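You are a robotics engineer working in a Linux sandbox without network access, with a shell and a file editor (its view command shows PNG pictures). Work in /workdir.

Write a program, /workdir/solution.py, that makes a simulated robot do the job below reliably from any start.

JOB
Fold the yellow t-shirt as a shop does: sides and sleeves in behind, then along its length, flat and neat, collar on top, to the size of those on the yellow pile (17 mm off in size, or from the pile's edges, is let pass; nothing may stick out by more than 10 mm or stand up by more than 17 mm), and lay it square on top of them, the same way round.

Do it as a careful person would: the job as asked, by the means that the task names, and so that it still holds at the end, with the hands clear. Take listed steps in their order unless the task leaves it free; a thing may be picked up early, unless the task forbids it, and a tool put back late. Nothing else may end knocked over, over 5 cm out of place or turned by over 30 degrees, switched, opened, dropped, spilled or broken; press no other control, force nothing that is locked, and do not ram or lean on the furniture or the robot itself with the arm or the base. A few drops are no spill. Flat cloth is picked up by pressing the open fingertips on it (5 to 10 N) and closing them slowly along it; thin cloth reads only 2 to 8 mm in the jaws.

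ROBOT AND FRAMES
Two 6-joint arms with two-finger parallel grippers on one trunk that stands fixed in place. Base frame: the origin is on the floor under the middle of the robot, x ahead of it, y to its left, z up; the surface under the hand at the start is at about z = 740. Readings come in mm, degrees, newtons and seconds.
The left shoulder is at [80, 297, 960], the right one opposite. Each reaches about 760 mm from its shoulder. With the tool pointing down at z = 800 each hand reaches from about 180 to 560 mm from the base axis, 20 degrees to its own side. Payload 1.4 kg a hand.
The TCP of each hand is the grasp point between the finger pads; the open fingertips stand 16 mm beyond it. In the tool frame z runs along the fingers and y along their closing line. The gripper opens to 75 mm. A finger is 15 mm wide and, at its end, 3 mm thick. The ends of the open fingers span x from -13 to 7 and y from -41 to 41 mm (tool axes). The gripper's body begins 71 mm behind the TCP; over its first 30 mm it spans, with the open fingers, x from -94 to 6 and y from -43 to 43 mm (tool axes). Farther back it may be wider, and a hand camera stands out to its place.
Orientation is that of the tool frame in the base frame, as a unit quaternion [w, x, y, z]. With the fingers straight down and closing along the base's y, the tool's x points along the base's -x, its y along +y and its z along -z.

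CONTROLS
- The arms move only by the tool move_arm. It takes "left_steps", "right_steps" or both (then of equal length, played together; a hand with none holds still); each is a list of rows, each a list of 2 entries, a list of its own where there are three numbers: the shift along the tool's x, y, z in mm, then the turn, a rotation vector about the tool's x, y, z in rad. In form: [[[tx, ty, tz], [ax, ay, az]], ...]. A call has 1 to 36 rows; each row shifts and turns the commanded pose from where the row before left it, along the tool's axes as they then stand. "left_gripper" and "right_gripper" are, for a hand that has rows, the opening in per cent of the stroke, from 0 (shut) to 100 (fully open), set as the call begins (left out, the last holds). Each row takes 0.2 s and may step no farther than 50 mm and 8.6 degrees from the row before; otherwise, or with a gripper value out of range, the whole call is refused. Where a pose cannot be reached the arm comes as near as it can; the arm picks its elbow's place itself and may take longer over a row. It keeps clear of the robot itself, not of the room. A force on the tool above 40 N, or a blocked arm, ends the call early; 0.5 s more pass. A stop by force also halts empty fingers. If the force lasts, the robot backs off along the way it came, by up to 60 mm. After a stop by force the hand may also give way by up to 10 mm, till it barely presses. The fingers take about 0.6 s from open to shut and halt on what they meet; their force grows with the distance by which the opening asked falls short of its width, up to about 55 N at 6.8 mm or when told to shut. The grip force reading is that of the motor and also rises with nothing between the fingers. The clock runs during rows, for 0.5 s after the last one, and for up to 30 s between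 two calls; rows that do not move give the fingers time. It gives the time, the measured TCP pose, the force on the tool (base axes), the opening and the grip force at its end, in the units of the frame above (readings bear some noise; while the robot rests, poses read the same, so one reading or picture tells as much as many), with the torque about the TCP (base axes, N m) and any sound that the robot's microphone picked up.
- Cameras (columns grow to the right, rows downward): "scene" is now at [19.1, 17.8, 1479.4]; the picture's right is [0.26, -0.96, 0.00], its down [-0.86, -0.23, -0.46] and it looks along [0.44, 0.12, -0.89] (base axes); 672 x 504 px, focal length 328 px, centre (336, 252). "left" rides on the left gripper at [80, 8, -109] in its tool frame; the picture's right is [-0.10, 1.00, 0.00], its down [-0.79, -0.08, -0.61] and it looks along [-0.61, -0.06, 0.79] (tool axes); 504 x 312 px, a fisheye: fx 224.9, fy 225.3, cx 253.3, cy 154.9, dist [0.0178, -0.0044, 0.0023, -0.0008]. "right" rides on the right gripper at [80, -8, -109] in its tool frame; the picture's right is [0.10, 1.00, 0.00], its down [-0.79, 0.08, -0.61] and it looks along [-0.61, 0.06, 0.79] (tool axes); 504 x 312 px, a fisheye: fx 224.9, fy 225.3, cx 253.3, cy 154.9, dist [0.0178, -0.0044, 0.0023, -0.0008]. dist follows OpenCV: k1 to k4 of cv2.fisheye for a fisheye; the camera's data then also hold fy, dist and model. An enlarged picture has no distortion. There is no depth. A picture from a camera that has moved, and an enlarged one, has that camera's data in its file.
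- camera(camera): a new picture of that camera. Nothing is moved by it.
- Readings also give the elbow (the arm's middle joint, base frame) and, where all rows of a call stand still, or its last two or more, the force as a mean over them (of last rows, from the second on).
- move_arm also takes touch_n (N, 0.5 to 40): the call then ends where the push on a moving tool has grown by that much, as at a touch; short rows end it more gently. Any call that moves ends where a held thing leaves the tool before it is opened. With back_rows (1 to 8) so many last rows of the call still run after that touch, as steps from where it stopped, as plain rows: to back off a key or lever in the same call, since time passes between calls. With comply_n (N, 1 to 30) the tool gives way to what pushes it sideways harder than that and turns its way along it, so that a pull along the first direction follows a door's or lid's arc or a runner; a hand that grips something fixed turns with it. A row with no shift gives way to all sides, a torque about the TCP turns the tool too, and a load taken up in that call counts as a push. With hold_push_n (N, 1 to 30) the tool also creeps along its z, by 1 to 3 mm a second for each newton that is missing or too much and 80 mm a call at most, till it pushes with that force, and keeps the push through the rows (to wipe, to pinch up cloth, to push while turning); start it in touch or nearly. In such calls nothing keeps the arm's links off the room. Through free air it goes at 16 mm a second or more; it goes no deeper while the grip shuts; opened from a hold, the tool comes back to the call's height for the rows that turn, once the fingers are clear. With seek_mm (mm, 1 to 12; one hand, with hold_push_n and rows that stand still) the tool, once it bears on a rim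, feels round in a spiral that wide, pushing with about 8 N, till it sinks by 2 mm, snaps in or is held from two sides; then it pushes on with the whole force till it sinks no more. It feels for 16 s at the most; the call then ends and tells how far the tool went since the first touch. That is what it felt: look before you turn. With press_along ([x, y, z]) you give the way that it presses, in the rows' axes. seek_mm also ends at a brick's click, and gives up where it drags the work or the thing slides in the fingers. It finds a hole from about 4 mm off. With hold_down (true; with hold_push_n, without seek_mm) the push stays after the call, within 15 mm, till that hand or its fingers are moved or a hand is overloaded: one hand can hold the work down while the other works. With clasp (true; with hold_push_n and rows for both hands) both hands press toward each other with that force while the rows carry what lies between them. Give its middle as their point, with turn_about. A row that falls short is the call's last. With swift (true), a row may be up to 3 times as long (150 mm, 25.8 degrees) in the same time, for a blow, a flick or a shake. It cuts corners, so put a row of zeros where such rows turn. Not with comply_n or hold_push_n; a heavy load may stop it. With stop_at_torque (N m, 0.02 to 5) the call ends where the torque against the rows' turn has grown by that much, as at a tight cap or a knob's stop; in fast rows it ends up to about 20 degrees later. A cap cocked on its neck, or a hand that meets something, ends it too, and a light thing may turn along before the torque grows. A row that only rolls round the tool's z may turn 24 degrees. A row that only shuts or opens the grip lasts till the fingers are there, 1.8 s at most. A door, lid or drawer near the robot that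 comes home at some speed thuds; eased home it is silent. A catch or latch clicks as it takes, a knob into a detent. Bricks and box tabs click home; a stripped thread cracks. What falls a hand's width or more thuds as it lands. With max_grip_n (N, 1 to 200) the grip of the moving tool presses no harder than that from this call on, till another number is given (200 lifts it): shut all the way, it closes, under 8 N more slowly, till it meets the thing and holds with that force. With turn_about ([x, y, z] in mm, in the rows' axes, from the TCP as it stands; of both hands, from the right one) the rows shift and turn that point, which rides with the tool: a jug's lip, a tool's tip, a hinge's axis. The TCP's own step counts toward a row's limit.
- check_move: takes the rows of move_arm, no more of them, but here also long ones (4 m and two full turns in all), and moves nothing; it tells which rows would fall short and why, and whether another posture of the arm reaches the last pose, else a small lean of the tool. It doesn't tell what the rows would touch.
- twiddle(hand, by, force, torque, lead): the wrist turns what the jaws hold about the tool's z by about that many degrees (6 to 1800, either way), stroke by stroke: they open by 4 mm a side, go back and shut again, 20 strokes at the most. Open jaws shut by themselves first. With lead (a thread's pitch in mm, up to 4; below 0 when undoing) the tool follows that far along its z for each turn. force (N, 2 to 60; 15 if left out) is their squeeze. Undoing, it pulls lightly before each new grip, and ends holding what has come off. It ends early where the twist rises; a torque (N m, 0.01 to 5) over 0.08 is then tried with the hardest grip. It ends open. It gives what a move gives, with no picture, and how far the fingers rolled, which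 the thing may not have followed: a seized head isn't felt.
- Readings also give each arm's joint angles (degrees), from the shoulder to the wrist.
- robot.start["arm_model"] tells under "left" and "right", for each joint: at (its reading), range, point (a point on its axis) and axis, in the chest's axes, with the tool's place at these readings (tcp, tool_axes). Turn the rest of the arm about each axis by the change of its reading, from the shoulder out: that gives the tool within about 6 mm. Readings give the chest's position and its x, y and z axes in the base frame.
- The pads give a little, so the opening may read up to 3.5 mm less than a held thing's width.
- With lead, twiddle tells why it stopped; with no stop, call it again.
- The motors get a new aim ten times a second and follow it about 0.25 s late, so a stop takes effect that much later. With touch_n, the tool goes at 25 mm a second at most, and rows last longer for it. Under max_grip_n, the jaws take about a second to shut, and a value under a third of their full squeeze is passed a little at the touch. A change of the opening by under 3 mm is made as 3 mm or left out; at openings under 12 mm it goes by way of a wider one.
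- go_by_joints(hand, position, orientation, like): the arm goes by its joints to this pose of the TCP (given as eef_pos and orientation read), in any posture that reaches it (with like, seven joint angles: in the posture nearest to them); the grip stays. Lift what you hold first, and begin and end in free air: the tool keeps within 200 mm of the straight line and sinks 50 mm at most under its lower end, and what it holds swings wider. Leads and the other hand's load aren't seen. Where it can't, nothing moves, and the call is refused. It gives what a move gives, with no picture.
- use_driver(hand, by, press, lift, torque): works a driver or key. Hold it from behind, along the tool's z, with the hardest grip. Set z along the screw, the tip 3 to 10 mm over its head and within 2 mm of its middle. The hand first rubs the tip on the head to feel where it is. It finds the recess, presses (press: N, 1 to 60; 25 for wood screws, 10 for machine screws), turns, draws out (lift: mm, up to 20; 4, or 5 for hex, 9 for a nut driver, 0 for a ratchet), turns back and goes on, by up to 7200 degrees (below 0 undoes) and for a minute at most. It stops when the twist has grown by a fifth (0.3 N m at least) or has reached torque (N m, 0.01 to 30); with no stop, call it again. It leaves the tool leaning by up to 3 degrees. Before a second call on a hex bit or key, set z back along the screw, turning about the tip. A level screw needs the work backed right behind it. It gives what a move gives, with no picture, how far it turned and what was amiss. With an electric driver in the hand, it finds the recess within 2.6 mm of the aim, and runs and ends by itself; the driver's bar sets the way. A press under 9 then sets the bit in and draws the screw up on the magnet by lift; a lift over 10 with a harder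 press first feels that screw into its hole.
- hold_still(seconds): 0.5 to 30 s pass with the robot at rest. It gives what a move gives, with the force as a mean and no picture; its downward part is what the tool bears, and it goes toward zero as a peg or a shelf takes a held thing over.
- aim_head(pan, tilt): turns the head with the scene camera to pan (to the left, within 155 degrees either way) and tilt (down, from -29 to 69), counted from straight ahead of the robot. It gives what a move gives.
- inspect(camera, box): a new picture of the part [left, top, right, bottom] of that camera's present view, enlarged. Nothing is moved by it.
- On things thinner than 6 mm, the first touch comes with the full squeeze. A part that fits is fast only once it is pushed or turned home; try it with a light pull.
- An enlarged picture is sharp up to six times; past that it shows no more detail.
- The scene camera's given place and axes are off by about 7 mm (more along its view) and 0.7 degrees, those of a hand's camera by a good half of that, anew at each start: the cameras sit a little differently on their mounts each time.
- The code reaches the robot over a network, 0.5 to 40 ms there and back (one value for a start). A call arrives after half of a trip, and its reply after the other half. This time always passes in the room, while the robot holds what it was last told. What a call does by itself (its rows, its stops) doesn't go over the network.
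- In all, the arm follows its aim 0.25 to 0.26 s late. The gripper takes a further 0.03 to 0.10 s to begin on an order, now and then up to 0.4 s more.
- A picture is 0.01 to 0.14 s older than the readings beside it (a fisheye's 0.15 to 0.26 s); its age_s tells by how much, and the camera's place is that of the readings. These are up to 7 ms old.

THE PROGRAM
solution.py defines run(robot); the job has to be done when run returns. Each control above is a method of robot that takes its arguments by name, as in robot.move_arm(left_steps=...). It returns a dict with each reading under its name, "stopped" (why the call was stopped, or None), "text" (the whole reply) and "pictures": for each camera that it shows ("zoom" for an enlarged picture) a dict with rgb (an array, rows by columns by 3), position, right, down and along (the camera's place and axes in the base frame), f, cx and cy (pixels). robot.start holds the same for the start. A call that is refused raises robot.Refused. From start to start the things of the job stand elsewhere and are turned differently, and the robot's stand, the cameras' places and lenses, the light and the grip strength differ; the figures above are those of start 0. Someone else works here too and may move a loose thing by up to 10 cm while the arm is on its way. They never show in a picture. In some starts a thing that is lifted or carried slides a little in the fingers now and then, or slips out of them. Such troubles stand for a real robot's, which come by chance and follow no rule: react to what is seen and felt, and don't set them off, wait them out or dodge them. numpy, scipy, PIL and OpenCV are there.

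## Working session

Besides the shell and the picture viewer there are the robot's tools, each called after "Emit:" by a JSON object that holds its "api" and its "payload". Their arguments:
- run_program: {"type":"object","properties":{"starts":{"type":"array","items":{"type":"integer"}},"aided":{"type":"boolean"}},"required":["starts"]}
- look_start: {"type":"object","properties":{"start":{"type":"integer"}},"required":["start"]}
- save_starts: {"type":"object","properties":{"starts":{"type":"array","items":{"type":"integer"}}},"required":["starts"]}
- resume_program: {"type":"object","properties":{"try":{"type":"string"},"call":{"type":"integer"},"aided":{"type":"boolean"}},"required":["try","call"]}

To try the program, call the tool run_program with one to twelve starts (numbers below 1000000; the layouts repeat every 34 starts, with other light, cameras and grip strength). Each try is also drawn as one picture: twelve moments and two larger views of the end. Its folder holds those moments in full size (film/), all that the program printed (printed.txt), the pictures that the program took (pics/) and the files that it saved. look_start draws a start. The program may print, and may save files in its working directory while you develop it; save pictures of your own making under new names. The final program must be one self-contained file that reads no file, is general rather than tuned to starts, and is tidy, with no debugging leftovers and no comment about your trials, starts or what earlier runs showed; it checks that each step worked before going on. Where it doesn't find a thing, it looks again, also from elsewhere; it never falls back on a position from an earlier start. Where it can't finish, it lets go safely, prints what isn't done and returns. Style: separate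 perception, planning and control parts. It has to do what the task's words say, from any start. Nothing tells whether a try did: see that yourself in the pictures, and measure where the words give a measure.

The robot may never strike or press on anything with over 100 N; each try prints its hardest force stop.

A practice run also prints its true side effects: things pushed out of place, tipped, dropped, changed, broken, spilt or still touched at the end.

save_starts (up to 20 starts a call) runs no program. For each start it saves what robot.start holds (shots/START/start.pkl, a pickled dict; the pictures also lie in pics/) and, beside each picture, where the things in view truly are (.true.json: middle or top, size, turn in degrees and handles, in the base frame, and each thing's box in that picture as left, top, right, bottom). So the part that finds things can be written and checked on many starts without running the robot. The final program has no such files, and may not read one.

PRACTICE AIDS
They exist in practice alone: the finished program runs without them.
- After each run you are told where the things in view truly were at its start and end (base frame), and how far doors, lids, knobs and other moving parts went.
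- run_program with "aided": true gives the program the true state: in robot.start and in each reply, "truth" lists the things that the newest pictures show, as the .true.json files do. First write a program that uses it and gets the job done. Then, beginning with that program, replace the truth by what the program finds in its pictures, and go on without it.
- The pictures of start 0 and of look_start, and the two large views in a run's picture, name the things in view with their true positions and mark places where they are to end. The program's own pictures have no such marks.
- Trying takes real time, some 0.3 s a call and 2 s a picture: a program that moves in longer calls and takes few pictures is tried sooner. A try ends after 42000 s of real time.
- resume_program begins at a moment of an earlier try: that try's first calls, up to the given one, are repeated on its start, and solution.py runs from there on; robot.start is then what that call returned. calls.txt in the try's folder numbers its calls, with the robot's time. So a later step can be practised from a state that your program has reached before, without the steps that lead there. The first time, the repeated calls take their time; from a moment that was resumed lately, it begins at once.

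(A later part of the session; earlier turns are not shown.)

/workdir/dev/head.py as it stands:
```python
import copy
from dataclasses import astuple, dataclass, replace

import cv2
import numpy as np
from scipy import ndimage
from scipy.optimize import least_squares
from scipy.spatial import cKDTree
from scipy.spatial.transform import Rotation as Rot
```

View /tmp/a.png

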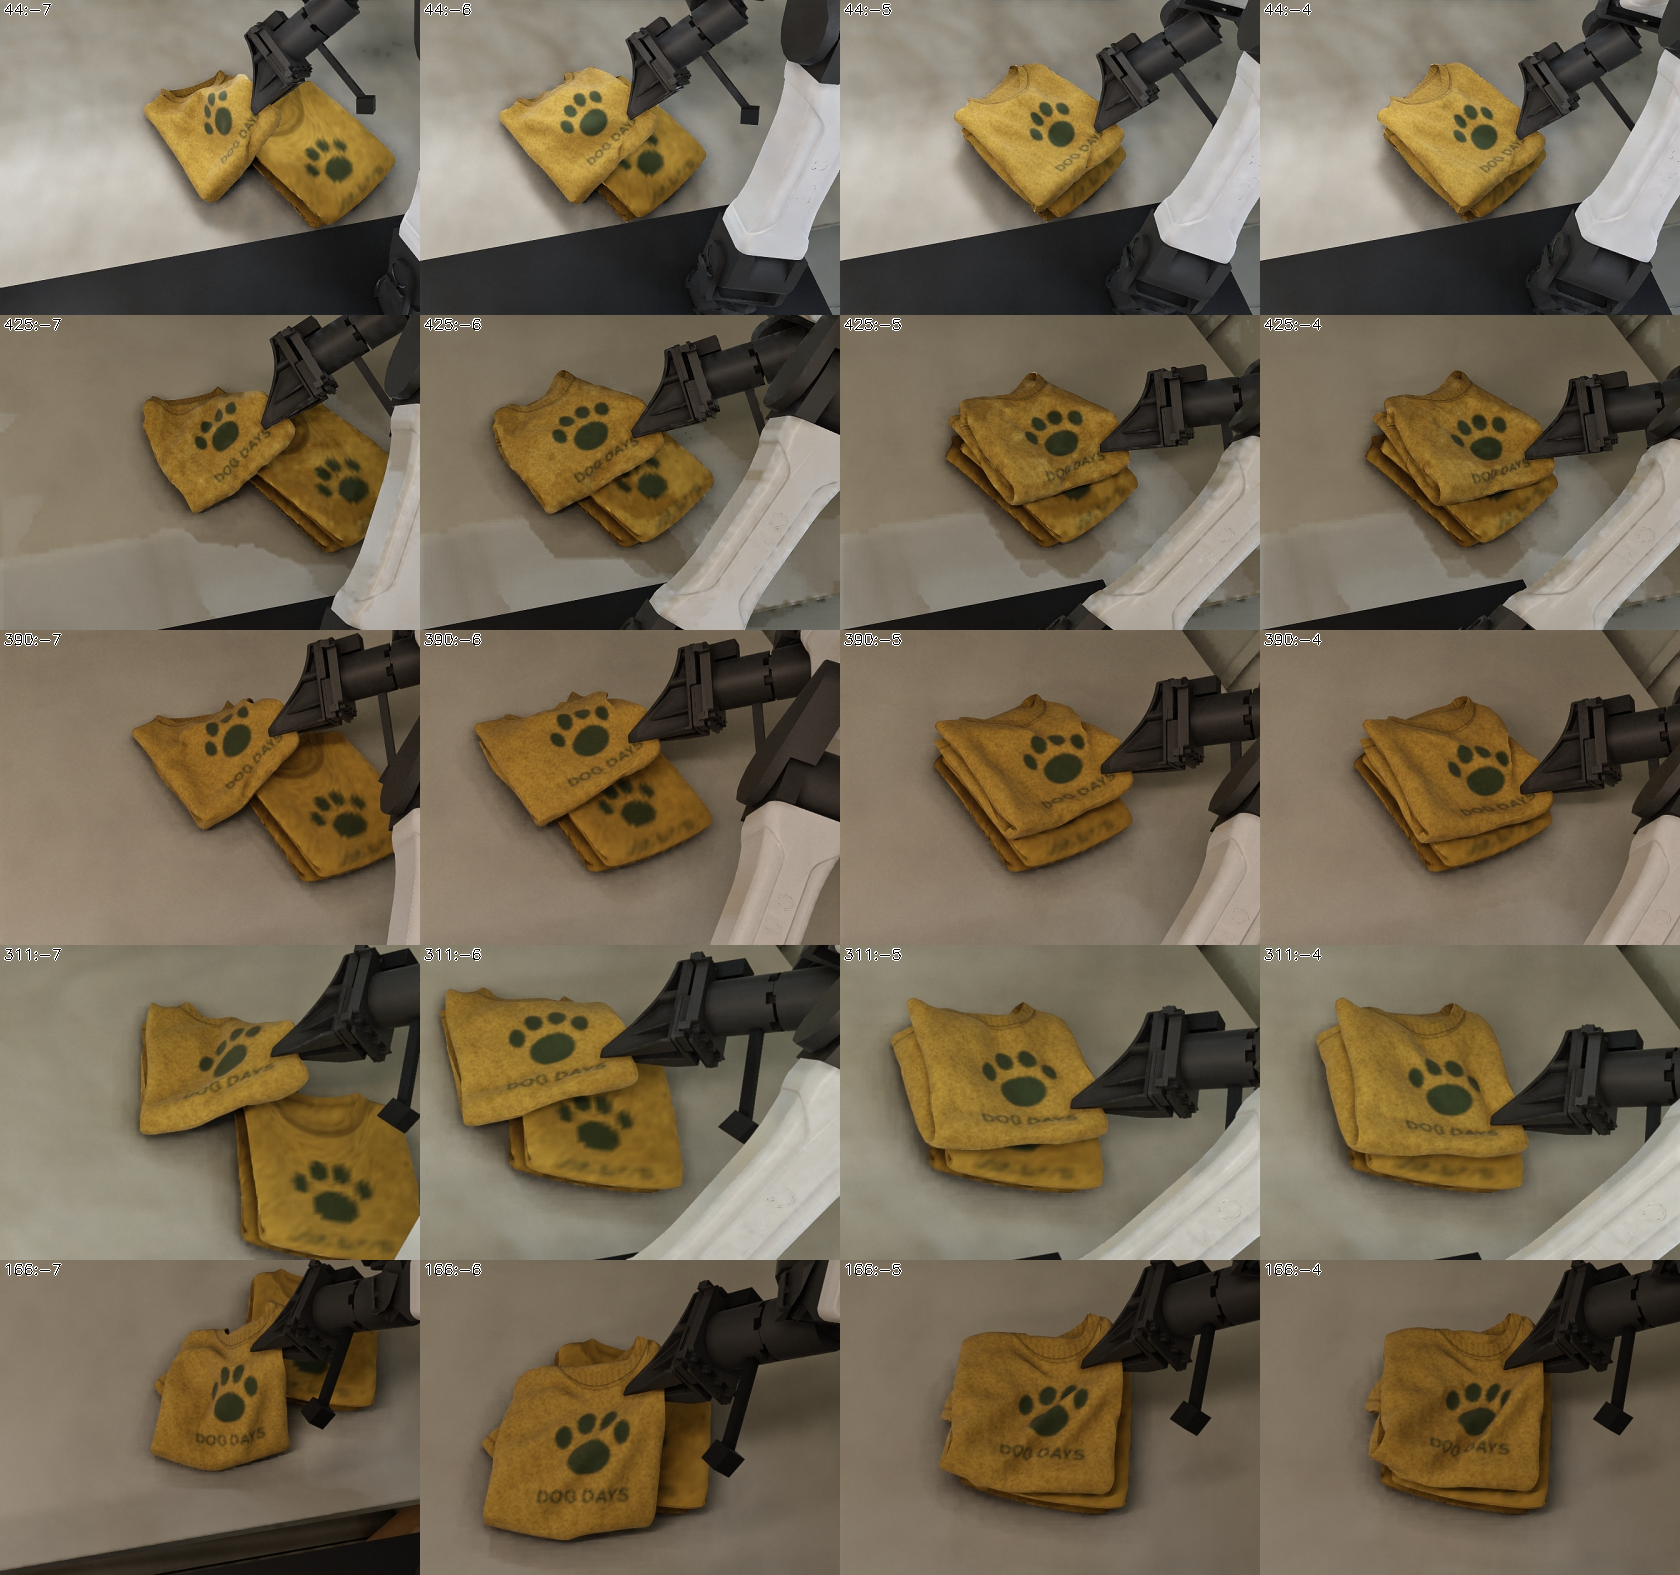

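```bash
cd /workdir/dev; cat stereo.py; python3 stereo.py 025 6 44,272,311,390,88,166 
```

```text
"""stereo.py RUN name [starts]: true top view and height map from the survey pair"""
import sys,glob,pickle,re,os,numpy as np,cv2
exec(open('/workdir/dev/head.py').read()); exec(open('/workdir/dev/per.py').read())
from viz import sheet
def cam(d):
    c=Camera.__new__(Camera); c.__dict__.update(d); return c
from viz import load
def heights(path):
    o,a,z0,shots=pickle.load(open(path,'rb')); P=Frame(o,a); hands=list(map(cam,shots)); d=os.path.dirname(path); z0+=745
    zooms=[load(f) for f in sorted(glob.glob(d+'/pics/*zoom.png'))]
    k=[i for i,z in enumerate(zooms) if z['rgb'].shape==hands[0].rgb.shape and (z['rgb']==hands[0].rgb).all()][0]
    cands=[Camera(z) for z in zooms[:k] if z['position'][2]>1400][-2:]
    S=min(cands[::-1],key=lambda c:round(np.linalg.norm(c.project(np.r_[P.at(112,0),z0])-(336,252))/60))
    scene,S,hands=S,hands[0],hands[1:]
    u,v=np.arange(270,-40,-1.0),np.arange(140,-140,-1.0); xy=P.at(*np.meshgrid(u,v,indexing='ij'))
    def top(c,im,z):
        px=c.project(np.dstack([xy,np.broadcast_to(z,xy.shape[:2])])).astype(np.float32); return cv2.remap(im,px[...,0],px[...,1],cv2.INTER_LINEAR)
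    def tex(c):
        g=np.log(c.rgb[...,:2].astype(np.float32).sum(2)+20); g=cv2.GaussianBlur(g,(0,0),1.0)-cv2.GaussianBlur(g,(0,0),5)
        return g/np.sqrt(cv2.GaussianBlur(g*g,(0,0),6)+2e-5)*cv2.erode((c.rgb.max(2)>62).astype(np.uint8),np.ones((9,9),np.uint8))
    ts=tex(S); base=top(S,ts,z0); out=[]
    for B in hands:
        tb=tex(B); im=top(B,tb,z0); M=[]
        for r in range(50,265,12):
            for c in range(50,232,12):
                sc=cv2.matchTemplate(im[r-46:r+46,c-46:c+46],base[r-12:r+12,c-12:c+12],cv2.TM_CCOEFF_NORMED); _,m,_,(x,y)=cv2.minMaxLoc(sc)
                if m>0.5: M.append((*P.at(u[r],v[c]),*P.at(u[r]-(y-34),v[c]-(x-34))))
        M=np.array(M).reshape(-1,4); piv=np.r_[P.at(112,0),z0]
        rs=np.c_[M[:,:2],np.full(len(M),z0)]-S.position; rb=np.c_[M[:,2:],np.full(len(M),z0)]-B.position; rb=rb@B.axes
        def res(x):
            C=B.moved(x*[1,1,1,.01,.01,.01],piv); w=rb@C.axes.T; n=np.cross(rs,w); n/=np.linalg.norm(n,axis=1,keepdims=True)
            d=C.position-S.position; t=(np.cross(d,w)*n).sum(1)/(np.cross(rs,w)*n).sum(1); z=S.position[2]+t*rs[:,2]
            rob=lambda e:np.sign(e)*fs*np.sqrt(np.log1p((e/fs)**2))
            return np.r_[rob(n@d/0.5*90/np.linalg.norm(d)),rob((z-z0)/60),x/[4,4,4,.6,.6,.6]]
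        x=np.zeros(6)
        for fs in (3,1.5,0.7): x=least_squares(res,x).x
        out.append((B.moved(x*[1,1,1,.01,.01,.01],piv),tb,(np.abs(res(x)[:len(M)])<2).sum()))
    zs=z0+np.arange(-45,50,1.25)
    def ncc(x,y,s=3.5):
        f=lambda t:cv2.GaussianBlur(t,(0,0),s); return f(x*y)/np.sqrt(f(x*x)*f(y*y)+1e-2)
    Vs=[np.array([ncc(top(S,ts,z),top(B,tb,z)) for z in zs]) for B,tb,_ in out]
    sh=0; V=Vs[0]; cost=(1-V).astype(np.float32); tot=np.zeros_like(cost)
    for ax in (1,2):
        for fl in (1,-1):
            c=np.moveaxis(cost,ax,0)[::fl]; L=c.copy()
                p=L[i-1]; m=p.min(0); q=np.minimum(p,m+3.0); q[1:]=np.minimum(q[1:],p[:-1]+.15); q[:-1]=np.minimum(q[:-1],p[1:]+.15); L[i]+=q-m
            tot+=np.moveaxis(L[::fl],0,ax)
    k=tot.argmin(0); Z=cv2.medianBlur(zs[k].astype(np.float32),5); conf=np.take_along_axis(V,k[None],0)[0]
    return P,Z,conf,top(scene,scene.rgb,z0),u,v
if __name__=='__main__':
    runs=sorted(glob.glob(f'/workdir/runs/{sys.argv[1]}_start*'),key=lambda p:int(p.split('start')[-1]))
    if len(sys.argv)>3: runs=[r for r in runs if r.split('start')[-1] in sys.argv[3].split(',')]
    ims=[]
    for r in runs:
        for name in sys.argv[2].split(','):
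            f=f'{r}/survey_{name}.pkl'
            if not os.path.exists(f): continue
            if not os.path.exists(f+'.h'): P,Z,conf,rgb,u,v=heights(f); pickle.dump((Z,conf,rgb),open(f+'.h','wb'))
            Z,conf,rgb=pickle.load(open(f+'.h','rb')); rgb=rgb.copy()
            ok=(cv2.GaussianBlur(conf,(0,0),3)>0.25); med=np.median(Z[90:230,80:200])
            hm=cv2.applyColorMap(np.clip((Z-med+25)*255/50,0,255).astype(np.uint8),cv2.COLORMAP_JET)[...,::-1].copy(); hm[~ok]=60
            for t in (rgb,hm): cv2.putText(t,f"{r.split('start')[-1]}:{name} med {med:.0f}",(3,14),0,.5,(255,255,255),1)
            ims+=[rgb,hm]
    sheet(ims,'/tmp/a.png',6 if len(sys.argv[2])==1 else 4)
```

View /tmp/a.png

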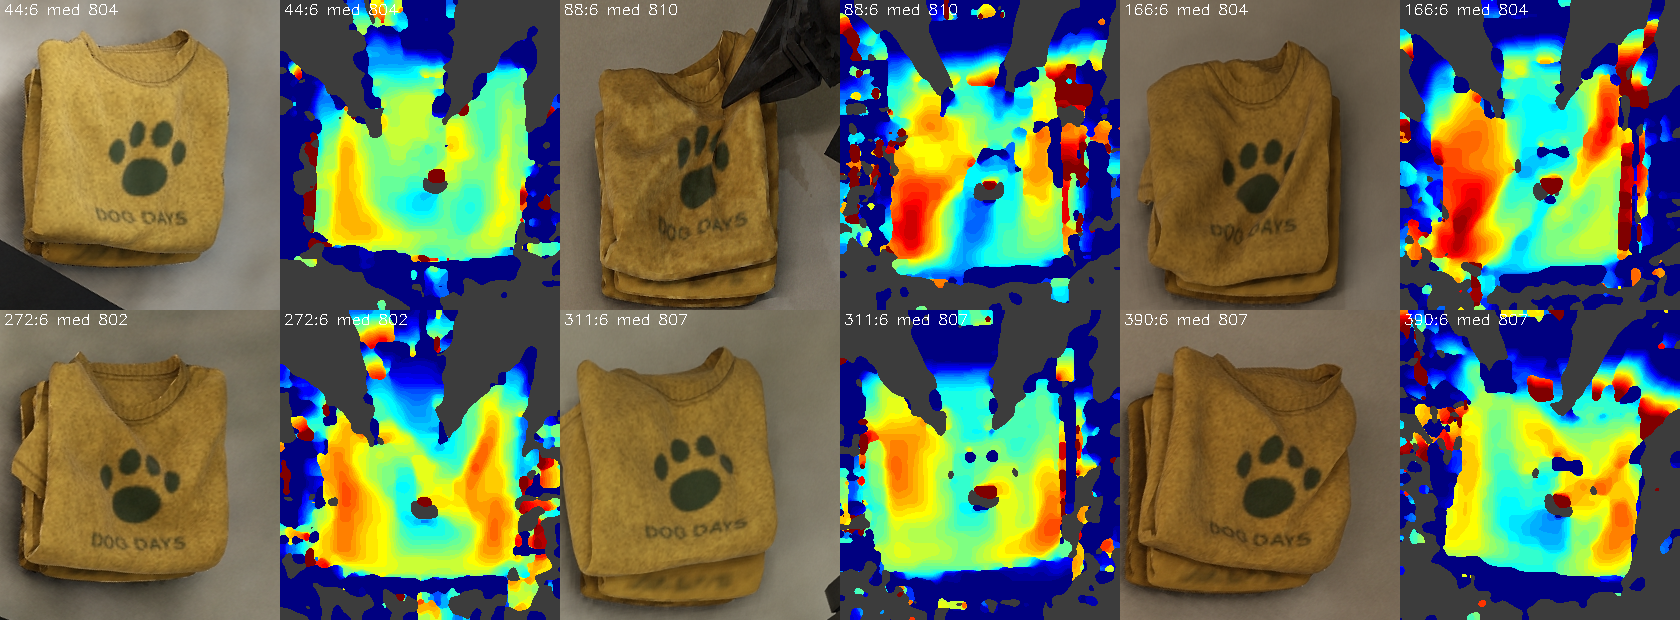

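```bash
cd /workdir/dev; cat job10.py; cat p18.py
```

```text
PARK = {"left": Goal(np.array([150.0, 540, 1000]), 70, 10, slack=1), "right": Goal(np.array([90.0, -540, 1000]), -82, 10, slack=1)}
SIDE = {"left": 1, "right": -1}
def above(xy, z=0.0): return np.r_[xy, TABLE_Z + z]
def wrap(degrees): return (degrees + 180) % 360 - 180
def between(a, b, shift, turn, length=432):
    mid = a.at(length / 2, 0) + shift * (b.at(length / 2, 0) - a.at(length / 2, 0))
    return centred(mid, a.angle + turn * (b.angle - a.angle), length)
def half_outline(hem, shoulder):
    """face down, with the flap on the +v side folded in"""
    return np.vstack([[(0, hem), (418, shoulder)], OUTLINE[OUTLINE[:, 1] < 80][:-1], [(0, -164.5)]])
def trailing_angle(start, end, angle, length=240.0):
    """The way that a thing lies after its front was towed in a straight line."""
    way = bearing(end - start); off = np.radians(wrap(angle - way))
    return angle + np.degrees(2 * np.arctan(np.tan(off / 2) * np.exp(-np.linalg.norm(end - start) / length)) - off)

def turning_frames(start, end, pile, count=6, diagonal=-42.0):
    """The shirt's places while it is turned: it is shifted mostly along the held diagonal, and keeps off the pile."""
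    angles = np.linspace(start.angle, end.angle, count + 1)
    ease = [np.outer(direction(a), direction(a)) + 0.12 * np.eye(2) for a in (angles[1:] + angles[:-1]) / 2 + diagonal]
    middles = np.tile(start.at(216, 0), (count + 1, 1))
    first, rim = 0, along_outline(pile, 10)
    while first < count:
        pull = np.linalg.solve(sum(ease[first:]), end.at(216, 0) - middles[first])
        middles[first + 1] = middles[first] + ease[first] @ pull
        first += 1
        for _ in range(20 * (first < count)):
            if cKDTree(rim).query(centred(middles[first], angles[first], 432).at(*along_outline(OUTLINE, 10).T))[0].min() > 30: break
            middles[first, 1] += 6
    return [centred(middle, angle, 432) for middle, angle in zip(middles, angles)]
def arc_frame(start, end, share):
    """The frame that far along the one steady curve which leads from start to end."""
    turn = np.radians(wrap(end.angle - start.angle)); chord = end.origin - start.origin
    scale = share * np.sinc(share * turn / 2 / np.pi) / np.sinc(turn / 2 / np.pi)
    return Frame(start.origin + scale * np.linalg.norm(chord) * direction(bearing(chord) + np.degrees(turn) * (share - 1) / 2), start.angle + share * np.degrees(turn))
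def pull_point(start, end, v, middle=112.0):
    """Where along the line v the folded shirt has to be pulled to follow that curve."""
    turn = wrap(end.angle - start.angle); chord = end.at(middle, 0) - start.at(middle, 0)
    way = direction(bearing(chord) - start.angle - turn / 2); lever = 80 ** 2 * np.radians(turn) / np.linalg.norm(chord)
    return float(np.clip(middle + lever * way[1] + (v + lever * way[0]) * way[0] / way[1], 45, 160))


MIDDLE, SPREAD = 112.0, 80.0
def towed(frame, grip, path):
    """The folded shirt's frames while its point `grip` is drawn along the path."""
    lever, angle, frames = np.subtract(grip, (MIDDLE, 0)), frame.angle, [frame]
    for a, b in zip(path, path[1:]):
        arm, step = Frame((0, 0), angle).at(*lever), b - a
        angle += np.degrees((arm[0] * step[1] - arm[1] * step[0]) / (lever @ lever + SPREAD ** 2))
        frames.append(Frame(b - Frame((0, 0), angle).at(*grip), angle))
    return frames
def tow_route(start, end, grip, count=40):
    """Frames along the gently bowed pull that ends at the right angle, and the greatest and least side slip on its last part."""
    a, b = start.at(*grip), end.at(*grip); share = np.linspace(0, 1, count + 1)[:, None]
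    def path(bow): return a + share * (b - a) + 4 * bow * share * (1 - share) * direction(bearing(b - a) + 90)
    bows = np.linspace(70, -70, 15)
    bow = np.interp(0, [wrap(towed(start, grip, path(x))[-1].angle - end.angle) for x in bows], bows)
    frames, points = towed(start, grip, path(bow)), path(bow)
    slip = [wrap(bearing(q - p) - F.angle - bearing(np.subtract(grip, (MIDDLE, 0)))) for F, p, q in zip(frames, points, points[1:])]
    return frames, np.array(slip)
def clearance(a, b):
    """The gap between two folded shirts."""
    beyond = np.abs(b.local(along_outline(rect(a, 0, 225), 8)) - (MIDDLE, 0)) - (114, 94)
    return np.where(beyond.max(1) < 0, beyond.max(1), np.linalg.norm(np.maximum(beyond, 0), axis=1)).min()
def staging(start, end, grip, slip, gap):
    """Where the folded shirt has to lie to be drawn onto the pile by that point, with that much side slip."""
    lever = np.subtract(grip, (MIDDLE, 0)); frame = end
    while clearance(frame, end) < gap or min(clearance(arc_frame(start, frame, share), end) for share in (0.7, 0.8, 0.9)) < 14:
        hand = frame.at(*grip)
        frame = towed(frame, grip, [hand, hand - 5 * direction(frame.angle + bearing(lever) + slip)])[-1]
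    return frame
def plan_approach(start, end, base):
    """The corner to pull by, and where the folded shirt is first to be put (None if it lies well)."""
    def reach(frame, u): return np.linalg.norm(frame.at(u, -55) - base)
    plans = []
    for at, way, cost in ((50, -1, 0), (158, 1, 4)):
        grip = (at + 6 * way, -52)
        frames, slip = tow_route(start, end, grip); late = slip[len(slip) // 3:] * way
        if clearance(start, end) > 14 and abs(frames[-1].angle - end.angle) < 1:
            plans.append((cost - 3 + max(late.max() - 16, -late.min() - 10, np.abs(slip).max() - 28, 0) / 2, at, None))
        for slip in (0, 10, 20):
            for gap in (14, 40):
                frame = staging(start, end, grip, slip * way, gap); u = pull_point(start, frame, -55)
                plans.append((cost + (slip / 14) ** 2 + (gap < 20) + max(reach(frame, u) - 570, 0) / 15 + max(reach(frame, at) - 540, 0) / 15
                              + max(250 - rect(frame, 0, 225)[:, 0].min(), 0) / 20 + (u in (45, 160)), at, frame))
    return min(plans, key=lambda plan: plan[0])

class Job:
    def __init__(self, robot):
        self.robot, self.m = robot, Motion(robot)
        robot.aim_head(pan=-10, tilt=60)
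        self.scene = None
    def zoom(self, poly, z=750):
        px = self.scene.project(np.c_[poly, np.full(len(poly), z)])
        mid, half = (px.max(0) + px.min(0)) / 2, ((px.max(0) - px.min(0)) / 2 / (4, 3)).max() * np.array([4, 3])
        half = np.minimum(half, (336, 252)); mid = np.clip(mid, half, (672, 504) - half)
        r = self.robot.inspect(camera="scene", box=[int(x) for x in np.r_[mid - half, mid + half]])
        for t in r.get("truth", []):
            if "own_corners" in t: note(f"  TRUTH top {t['top_z']} own {t['own_corners']} neck {t.get('neck')} corners {t['corners']}".replace(".0", ""))
            elif "folded" in t["name"]: note(f"  SLAB {t['centre']} {t['yaw'] + 90} tilt {t['tilt']}".replace(".0", ""))
        return Camera(r["pictures"]["zoom"])
    def look(self, poly=None, z=CLOTH_Z):
        self.m.travel(PARK)
        if poly is None:
            self.scene = Camera(self.robot.camera(camera="scene")["pictures"]["scene"])
        self.view = View([self.scene] if poly is None else [self.zoom(poly)], z)
        return self.view
    def calibrate(self, hands, field, z=CLOTH_Z):
        for h in hands:
            cam = Camera(self.robot.camera(camera=h)["pictures"][h]); a = self.m.arms[h]
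            a.learn_fingers(cam); a.learn_place(cam, self.view.grid, field, z)
    def cost(self, hand, goals):
        q, total = None, 0.0
        for goal in goals:
            q, miss = self.m.chains[hand].solve(goal, q); total += miss
        return total
    def best(self, hand, ways):
        costs = [self.cost(hand, way) for way in ways]; note(f"  costs {hand} {np.round(costs).astype(int)}")
        return ways[int(np.argmin(costs))]
    def press(self, goals, harder=0, load=7.0, learn=True):
        m = self.m; todo = goals
        for depth in (2, 7, 12, 17):
            m.glide([{h: g.but(-UP * depth) for h, g in todo.items()}], step=9.5)
            todo = {h: g for h, g in todo.items() if m.arms[h].force[2] < 5 and m.arms[h].tip[2] - g.tip[2] + depth < 5}
            if not todo: break
        m.bear({h: load + harder for h in goals})
        weak = {h: load + harder for h in goals if m.arms[h].force[2] < 0.8 * load}
        if weak: note(f"  weak {list(weak)}"); m.bear(weak)
        state(m, f"press {depth}", goals)
        for h, g in goals.items():
            arm = m.arms[h]
            if learn and abs(arm.tip[2] - g.tip[2]) < 14:
                arm.learn_touch(max(g.tip[2] + 1, TABLE_Z + (arm.opening / 2 + 3) * abs(np.sin(np.radians(g.tilt)))), 2.5)
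    def peek(self, h): self.robot.inspect(camera=h, box=[172, 110, 332, 230])
    def pinch(self, goals, field, opening=40, z=CLOTH_Z, deeper=None, show=(), scoop=None, least=None):
        m = self.m
        if field is not None:
            m.travel({h: g.but(UP * 70) for h, g in goals.items()}, opening, rest=2)
            self.calibrate(goals, field, z)
        todo, self.tries = dict(goals), {}
        for attempt in range(3):
            m.glide([{h: g.but(UP * 26) for h, g in todo.items()}], step=15, opening=opening + 8 * attempt)
            self.press(todo, 2 * attempt)
            for h in show:
                if h in todo: self.peek(h)
            self.tries.update({h: attempt for h in todo})
            if scoop:
                for h, g in todo.items(): m.arms[h].goal = replace(m.chains[h].goal(m.arms[h].q, g.heading), slack=g.slack, floor=g.floor)
                m.glide([{h: m.arms[h].goal.but(scoop[h]) for h in todo}], step=3.1, opening=0, rest=3, forces={h: -UP * 7 for h in todo})
            else: m.grip(todo, 0, max_grip_n=40)
            for h in show:
                if h in todo: self.peek(h)
            note("  landed " + str({h: ((m.arms[h].tip - goals[h].tip).round(1), m.arms[h].opening, m.arms[h].force[2]) for h in todo}))
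            todo = {h: g.but(deeper[h] if deeper else 0) for h, g in todo.items() if not (least[h] if least and not attempt else 0.8) < m.arms[h].opening < 12}
            if not todo: return True
            note("  MISSED " + str(list(todo)))
            if attempt == 2: return False
            m.grip(todo, 26)
            m.glide([{h: g.but(UP * 48) for h, g in todo.items()}], step=20)
    def release(self, ways, opening=40):
        m = self.m
        state(m, "laid", ways)
        m.grip(ways, opening)
        m.glide([{h: m.arms[h].goal.but(w, slack=0.5) for h, w in ways.items()}], step=20)
    def turn(self, shape, F1, field, pile, lift):
        m = self.m; F0 = shape.frame
        frames = turning_frames(F0, F1, pile); note(f"  middles {[F.at(216, 0).round().tolist() for F in frames]}")
        def way(heading, uv, lean):
            return [Goal(above(F.at(*uv), lift if i else 2), heading + F.angle - F0.angle, lean, slack=0.6 if i else 0) for i, F in enumerate(frames)]
        chosen = {}
        for h, holds, lean in (("left", [(30, 135)], 5), ("right", [(362, -165), (325, -205), (280, -185), (230, -135)], 20)):
            for hold in holds:
                uv = F0.local(shape.at(*hold))
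                chosen[h] = self.best(h, [way(x, uv, lean)[::3] for x in range(-60, 141, 20)])
                if self.cost(h, chosen[h]) < 25: break
            note(f"  hold {h} {hold} heading {chosen[h][0].heading}")
        self.pinch({h: w[0] for h, w in chosen.items()}, field)
        ways = {h: way(w[0].heading, F0.local(m.arms[h].tip[:2]), w[0].lean) for h, w in chosen.items()}
        m.glide([{h: w[0].but(UP * lift) for h, w in ways.items()}] + [{h: w[i] for h, w in ways.items()} for i in range(1, len(frames))], step=25)
        self.release({h: UP * 55 for h in ways})
    def flip(self, shape, G, hem, shoulder, field, path, taut=16):
        m = self.m; F = shape.frame
        spots = {"left": (26, -hem), "right": (394, -shoulder)}
        g = {h: Goal(above(shape.at(*spots[h]), 2), F.angle + 180, 12) for h in HANDS}
        self.pinch(g, field)
        span = np.linalg.norm((m.arms["left"].tip - m.arms["right"].tip)[:2]) + taut
        end = {"left": np.array([26, hem * 0.96]), "right": np.array([26 + span, shoulder * 0.97])}
        def line(back, z, slack=1.0, G=G):
            return {h: Goal(above(G.at(end[h][0], end[h][1] - back), z), G.angle + 180, 12, slack=slack) for h in HANDS}
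        first = {h: g[h].but(np.r_[F.v * 20, 60], slack=.5) for h in HANDS}
        start, top = Frame(F.at(0, -2 * hem + 40), F.angle), Frame(G.at(0, -path[0][0]), G.angle)
        rise = [line(0, z, G=between(start, top, shift, turn)) for shift, turn, z in ((0.15, 0.1, 190), (0.5, 0.5, 310))]
        m.glide([first] + rise + [line(*path[0])], step=35)
        state(m, "top")
        m.glide([line(*p) for p in path[1:]] + [line(0, 14, .5)], step=25)
        self.release({h: np.r_[G.v * 12, 55] for h in g})
    def fold_over(self, shape, mask, widths, field, high, opening=42, inside=28):
        m = self.m; F = shape.frame
        u, v = side_edge(self.view, mask, F, 1, (10, 400)); far = line_fit(u, v); note(f"  far edge {v[::43]}")
        line = [F.at(u, np.polyval(far, u) - w) for u, w in zip((0, 400), widths)]
        L = Frame(line[0], bearing(line[1] - line[0]))
        rim = {"left": (16, -164.5), "right": (322, -251)}
        held = {h: L.local(shape.at(*rim[h]) + F.v * inside) for h in HANDS}
        g = {h: Goal(above(L.at(held[h][0], held[h][1] - opening / 2), 2), F.angle + 180, 8, -2.5 * (h == "right")) for h in HANDS}
        self.pinch(g, field, opening, deeper={"left": np.r_[F.v * 4, 0], "right": np.r_[F.v * 10, 0]}, least={"left": 0.8, "right": 1.85})
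        for h, more in (("left", 8), ("right", 14)): held[h][1] += more * self.tries[h]
        note(f"  held {held} got { {h: L.local(m.arms[h].tip[:2]) for h in g} }")
        view = View([self.zoom(rect(F, -60, 500, 300))]); keep("p", view, F)
        mask = view.blob(rect(F, 0, 400, 70)); moved = {h: 0.0 for h in HANDS}
        if mask is not None:
            u2, v2 = side_edge(view, mask & self.free, F, 1, (10, 400)); change = v2 - np.interp(u2, u, v); fine = np.abs(change) < 40
            note(f"  far edge moved {change[::43]}")
            if fine.sum() > 200: moved = {h: np.clip(np.polyval(line_fit(u2[fine], change[fine]), held[h][0]), -28, 5) for h in HANDS}
        ends = {"left": 24, "right": high}
        def arc(share):
            goals = {}
            for h in HANDS:
                r = max(-held[h][1], 35); a = share * (np.pi - np.arcsin((ends[h] - 18) / r))
                z = ends[h] if share == 1 else max(8 + 10 * share + (0.8 + 0.2 * share ** 3) * r * np.sin(a), ends[h] + 5 if share > 0.5 else 0)
                v = -r * np.cos(a) - 3 * share + moved[h] - (opening / 2 + moved[h]) * (1 - share) ** 3
                goals[h] = replace(g[h], tip=above(L.at(held[h][0], v), z), slack=.4, tilt=0)
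            return goals
        m.glide([arc(s) for s in (0.14, 0.32, 0.52, 0.72, 0.88, 1)], step=22)
        state(m, "laid")
        m._call({h: [[[0, 0, 0], [0, 0, 0]]] for h in HANDS}, None, left_gripper=66, right_gripper=90)
        m.glide([{h: m.arms[h].goal.but(np.r_[F.v * 12, 50], slack=0.5) for h in HANDS}], step=20)
    def fold_length(self, S, end, corners, mask, field, high, length, inside=42, tilt=3, target=(220, -50)):
        m = self.m; opening = inside + 12
        ring = S.local(self.view.contour(mask)); model = np.c_[ring, outward_normals(ring, 5)][ring[:, 0] < 105][::2]
        lean = {"left": 35, "right": 23}
        g = {h: Goal(above(S.at(corners[h][0] - inside + opening / 2, corners[h][1]), 3 + (h == "left")), wrap(S.angle + 90 * SIDE[h]), lean[h], {"left": 7, "right": -tilt}[h], slack=0.02, floor=TABLE_Z + 36 * (h == "right")) for h in HANDS}
        deeper = {h: np.r_[-S.u * 5 + S.v * SIDE[h] * 4, 0] for h in HANDS}
        self.pinch(g, field, opening, 746, deeper=deeper, show=HANDS, scoop={"left": np.r_[-S.u * 12, -2], "right": np.zeros(3)})
        note(f"  corners {corners} got { {h: S.local(m.arms[h].tip[:2]) for h in g} }")
        spot = {h: corners[h][0] - inside - 9 * self.tries[h] for h in g}; held = np.mean(list(spot.values()))
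        def pair(F, u, z, spread=4, slack=0.3, lean=0):
            return {h: replace(g[h], tip=above(F.at(u + spot[h] - held, corners[h][1] - SIDE[h] * spread), z), slack=slack, tilt=lean * SIDE[h], heading=g[h].heading + F.angle - S.angle) for h in HANDS}
        lifted = S.at(held + 34, 0); route = [pair(S, held + 24, 30, 1, lean=tilt), pair(S, held + 34, 150, lean=tilt)]
        for share in (0.33, 0.67, 1):
            at = lifted + share * (np.array(target) - lifted); F = Frame(at, trailing_angle(lifted, at, S.angle))
            route.append(pair(F, 0, 150 + 35 * share, lean=tilt))
        m.glide(route, step=22)
        state(m, "towed")
        guess = Frame(F.at(95 - held, 0), F.angle)
        view = View([self.zoom(rect(guess, -90, 260, 190))], 746)
        mask = view.blob(rect(guess, 0, 90, 70)); H = guess
        if mask is not None:
            H, share = follow_edges(view, mask & self.free, model, guess)
            note(f"  hem guess {guess.origin} {guess.angle:.1f} found {guess.local(H.origin)} {H.angle - guess.angle:.1f} share {share:.2f} hands {H.local(at)}")
            keep("t", view, guess, [H.at(*model[:, :2].T)[i:i + 1] for i in range(0, len(model), 2)], u=(-90, 300), v=(-160, 160))
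            if share < 0.35: H = guess
        fold = end - length; r = held - fold
        last = np.sqrt(r ** 2 - (high - 25) ** 2)
        m.glide([pair(H, H.local(at)[0] - 12, 184), pair(H, fold + 40, 178), pair(H, fold - 40, 165), pair(H, fold - 0.62 * r, max(125, high + 30)), pair(H, fold - 0.9 * last, max(80, high + 12)), pair(H, fold - last, high)], step=22)
        self.release({h: np.r_[-H.u * 10 - H.v * SIDE[h] * 12, 45] for h in g}, 68)
        return Frame(H.at(fold, 0), wrap(H.angle + 180))
    def side_pinch(self, K, at, edge, field, tilt=14, scoop=14, opening=54, outside=11, lean=8):
        m = self.m; h = "right"; half = opening / 2 * np.cos(np.radians(tilt)); arm = m.arms[h]
        g = Goal(above(K.at(at, edge - outside + half), (opening / 2 + 3) * np.sin(np.radians(tilt))), K.angle, lean, tilt, floor=TABLE_Z + 36)
        m.travel({h: g.but(UP * 80)}, opening, rest=2)
        self.calibrate([h], field, 754)
        m.glide([{h: g.but(UP * 36)}], step=15)
        self.press({h: g}, learn=False)
        arm.goal = replace(g, tip=arm.tip); self.peek(h)
        m.glide([{h: arm.goal.but(np.r_[K.v * scoop, 0.7 * (TABLE_Z + 2 - g.tip[2])])}], step=scoop / 4, opening=0, rest=3, forces={h: -UP * 7})
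        state(m, "shut", [h]); self.peek(h)
        got = K.local(arm.tip[:2]); note(f"  got {got} edge {edge} at {at}")
        return got
    def let_go(self, F):
        m = self.m; m.grip(["right"], 30)
        m.glide([{"right": m.arms["right"].goal.but(np.r_[-F.v * out, up])} for out, up in ((10, 25), (48, 80))], step=18)
    def stage(self, K, S, edges, field):
        m = self.m; h = "right"; arm = m.arms[h]
        at = pull_point(K, S, -55); edge = float(np.interp(at, *edges["right"]))
        u, v = self.side_pinch(K, at, edge, field)[0], edge + 38
        span = np.linalg.norm(S.at(u, v) - K.at(u, v)); note(f"  stage at {at:.0f} got {u:.0f} span {span:.0f} turn {S.angle - K.angle:.0f} to {S.origin} {S.angle:.1f}")
        shares = np.linspace(0, 1, int(span / 24) + 2)[1:]
        route = [Goal(above(F.at(u, v), 24 if share < 1 else 16), F.angle, 14, 18, slack=0.25, floor=TABLE_Z + 10) for share in shares for F in [arc_frame(K, S, share)]]
        m.glide([{h: arm.goal.but(UP * 20, tilt=16)}] + [{h: g} for g in route], step=30); state(m, "staged", [h])
        self.let_go(S)
    def drag(self, K, at, length, edges, Q, mask, field, top, tilt, mark):
        m = self.m; h = "right"; arm = m.arms[h]
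        T = centred(Q.at(110, 0), Q.angle, length)
        edge = float(np.interp(at, *edges["right"]))
        got = self.side_pinch(K, at, edge, field)
        grip = np.array([got[0] + 6 * np.sign(at - MIDDLE), edge + 41]); lever = grip - (MIDDLE, 0)
        ring = K.local(self.view.contour(mask)); model = np.c_[ring, outward_normals(ring, 5)][(ring - (MIDDLE, 0)) @ lever / np.linalg.norm(lever) < -20][::2]
        frames, slip = tow_route(K, T, grip)
        table = np.array([(*F.at(*grip), F.angle) for F in frames]); gone = np.r_[0, np.cumsum(np.linalg.norm(np.diff(table[:, :2], axis=0), axis=1))]; span = gone[-1]
        note(f"  drag at {at:.0f} grip {grip} span {span:.0f} turn {T.angle - K.angle:.0f} slip {slip[::8]} end {frames[-1].angle - T.angle:.1f} T {T.origin} {T.angle:.1f}")
        def place(left):
            x, y, angle = (np.interp(span - left, gone, c) for c in table.T)
            return Frame((x, y) - Frame((0, 0), angle).at(*grip), angle)
        def height(left): return np.interp(left, (0, 12, 26, 45, 280, 320, 400), (59, 76, 96, top, top, 76, 24))
        def goal(left): F = place(left); return {h: Goal(above(F.at(*grip), height(left)), F.angle, 14, np.interp(height(left), (24, 58), (20, tilt)), slack=0.25, floor=TABLE_Z + 36)}
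        def route(a, b): return [goal(left) for left in np.linspace(a, b, int((a - b) / 24) + 2)[1:]]
        def check(tag, guess, z=810):
            state(m, tag, [h])
            camera = self.zoom(rect(T, -70, 300, 200), 800); P, score = mark.find(camera, guess, z)
            note(f"  PRINT {tag} {T.local(P.at(length / 2, 0)) - (length / 2, 0)} {P.angle - T.angle:.1f} score {score:.2f} grip in it {P.local(arm.tip[:2])} planned {guess.angle - T.angle:.1f}")
            keep(tag, View([camera]), Q, [rect(Q, -6, 223)], z=800, u=(-60, 280), v=(-150, 220))
        m.glide([{h: arm.goal.but(UP * 26, tilt=20)}, goal(span - 8)] + route(span - 8, 190), step=30); state(m, "a", [h])
        guess = place(190 - 25); view = View([self.zoom(rect(guess, -70, 300, 230))], 750)
        found = view.blob(rect(guess, 20, 200, 60))
        if found is not None:
            H, share = follow_edges(view, found, model, guess, 30, 12)
            note(f"  TRAIL {guess.local(H.at(112, 0)) - (112, 0)} {H.angle - guess.angle:.1f} share {share:.2f} planned {guess.angle - T.angle:.1f}")
            keep("a", view, guess, [H.at(*model[:, :2].T)[i:i + 1] for i in range(0, len(model), 2)], z=750, u=(-60, 280), v=(-220, 150))
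        m.glide(route(190, 90), step=30); check("b", place(75), 815)
        m.glide(route(90, 45) + [goal(26), goal(12)], step=25); check("c", place(8), 813)
        lag = (arm.goal.tip - arm.tip) * (0.7, 0.7, 0)
        m.glide([{h: goal(0)[h].but(lag)}], step=12); check("d", T)
        self.let_go(T)
        return T
    def survey(self, P, z, name):
        m = self.m; arm = m.arms["right"]; shots = []
        for dv in (45, -45):
            m.travel({"right": Goal(above(P.at(95, dv), z + 125), P.angle, -8, slack=0.6)}, 75, rest=2)
            camera = Camera(self.robot.camera(camera="right")["pictures"]["right"])
            px = arm.true_camera(camera).project(np.c_[along_outline(rect(P, -25, 255, 125), 20), np.full(len(along_outline(rect(P, -25, 255, 125), 20)), TABLE_Z + z)])
            box = [int(x) for x in np.r_[np.maximum(px.min(0), 0), np.minimum(px.max(0), (504, 312))]]
            try: r = self.robot.inspect(camera="right", box=box)
            except self.robot.Refused as e: note(f"  survey refused {e}"); continue
            c = arm.true_camera(Camera(r["pictures"]["zoom"])); shots.append(dict(c.__dict__))
        pickle.dump((P.origin, P.angle, z, shots), open(f"survey_{name}.pkl", "wb"))

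def run(robot):
    J = Job(robot); m = J.m
    view = J.look(); F, share = find_flat_shirt(view)
    Q, share = find_pile(view, F.at(*OUTLINE.T)); note(f"START {F.origin} {F.angle:.1f} pile {Q.at(108, 0)} {Q.angle:.1f}")
    J.free = view.grid.fill(rect(Q, -20, 235, 112)) == 0
    def shape_of(F, outline, name):
        view = J.look(rect(F, -60, 500, 300)); mask = view.blob(rect(F, 0, 400)) & J.free
        s = Shape(view.contour(mask), F, outline)
        note(f"{name}: shift {F.local(s.frame.origin)} {s.frame.angle - F.angle:.1f} share {s.share:.2f} strain {s.strain:.1f}")
        keep(name, view, s.frame, [s.at(*along_outline(outline, 10).T)])
        return s, mask, view.grid.distance(mask)
    def measure(F, length, z, name):
        view = J.look(rect(F, -60, length + 60, 200), z); mask = view.blob(rect(F, 0, length - 30)) & J.free
        S = square_up(view, mask, F, length)
        (ul, vl), (ur, vr) = side_edge(view, mask, S, 1, (10, length - 35)), side_edge(view, mask, S, -1, (10, length - 35))
        ev, eu = end_edge(view, mask, S, 1, (-85, 85)); end = np.percentile(eu, 95); k = len(vl) // 9
        note(f"{name}: at {S.origin} {S.angle:.1f} shift {F.local(S.origin)} {S.angle - F.angle:.1f} left {vl[::k]} right {vr[::k]} end {end:.0f} {eu[::17]}")
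        keep(name, view, S, [rect(S, 0, length)], z=z, u=(-40, length + 30), v=(-150, 150))
        return S, end, {"left": (ul, vl), "right": (ur, vr), "end": (ev, eu)}, mask, view.grid.distance(mask)
    path = [(362, 380), (362, 352), (300, 320), (215, 240), (45, 42)]
    lift, high3, top, tilt = 6, 55, 100, 40
    s, mask, field = shape_of(F, OUTLINE, "0")
    T = centred((np.clip(F.at(216, 0)[0], 470, 490), 165), -84, 432)
    J.turn(s, T, field, rect(Q, -6, 223), lift)
    s, mask, field = shape_of(T, OUTLINE, "1")
    hem, shoulder = 96, 99
    F = centred((530, 70), -135, 432)
    J.flip(s, Frame(F.at(0, -27), F.angle), hem, shoulder, field, path)
    s, mask, field = shape_of(F, half_outline(hem, shoulder), "2")
    J.fold_over(s, mask, (179, 183), field, 50)
    S, end, edges, mask, field = measure(s.frame, 430, 746, "3")
    S = Frame(S.origin, wrap(S.angle))
    corners = {}
    for h, name in (("left", "right"), ("right", "left")):
        v = np.median(edges[name][1][-35:-5]) + {'left': 22, 'right': -17}[h]; corners[h] = (float(np.interp(v, *edges["end"])), float(v))
    K = J.fold_length(S, end, corners, mask, field, high3, 238)
    K, end, edges, mask, field = measure(K, 225, 754, "5")
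    Q, share = find_pile(View([J.zoom(rect(Q, -120, 350, 220))]), rect(K, 0, 225, 100)); note(f"PILE {Q.at(108, 0)} {Q.angle:.1f} share {share:.2f}")
    cost, at, S = plan_approach(K, centred(Q.at(110, 0), Q.angle, end), m.chains["right"].points[0][:2]); note(f"PLAN cost {cost:.1f} at {at} {S and (S.at(112, 0), round(S.angle))}")
    if S is not None:
        J.stage(K, S, edges, field)
        K, end, edges, mask, field = measure(S, 225, 754, "7")
    mark = Print(J.view.cameras[-1], K, 768)
    length = end
    T = J.drag(K, at, length, edges, Q, mask, field, top, tilt, mark)
    view = J.look(rect(Q, -100, 330, 200), 790)
    P, score = mark.find(view.cameras[-1], T, 810)
    note(f"  PRINT end {T.local(P.at(length / 2, 0)) - (length / 2, 0)} {P.angle - T.angle:.1f} score {score:.2f}")
    keep("6", view, Q, [rect(Q, -6, 223)], z=795, u=(-60, 280), v=(-150, 150))
    J.survey(T, 62, "6"); m.travel(PARK)
    state(m, "end")
```

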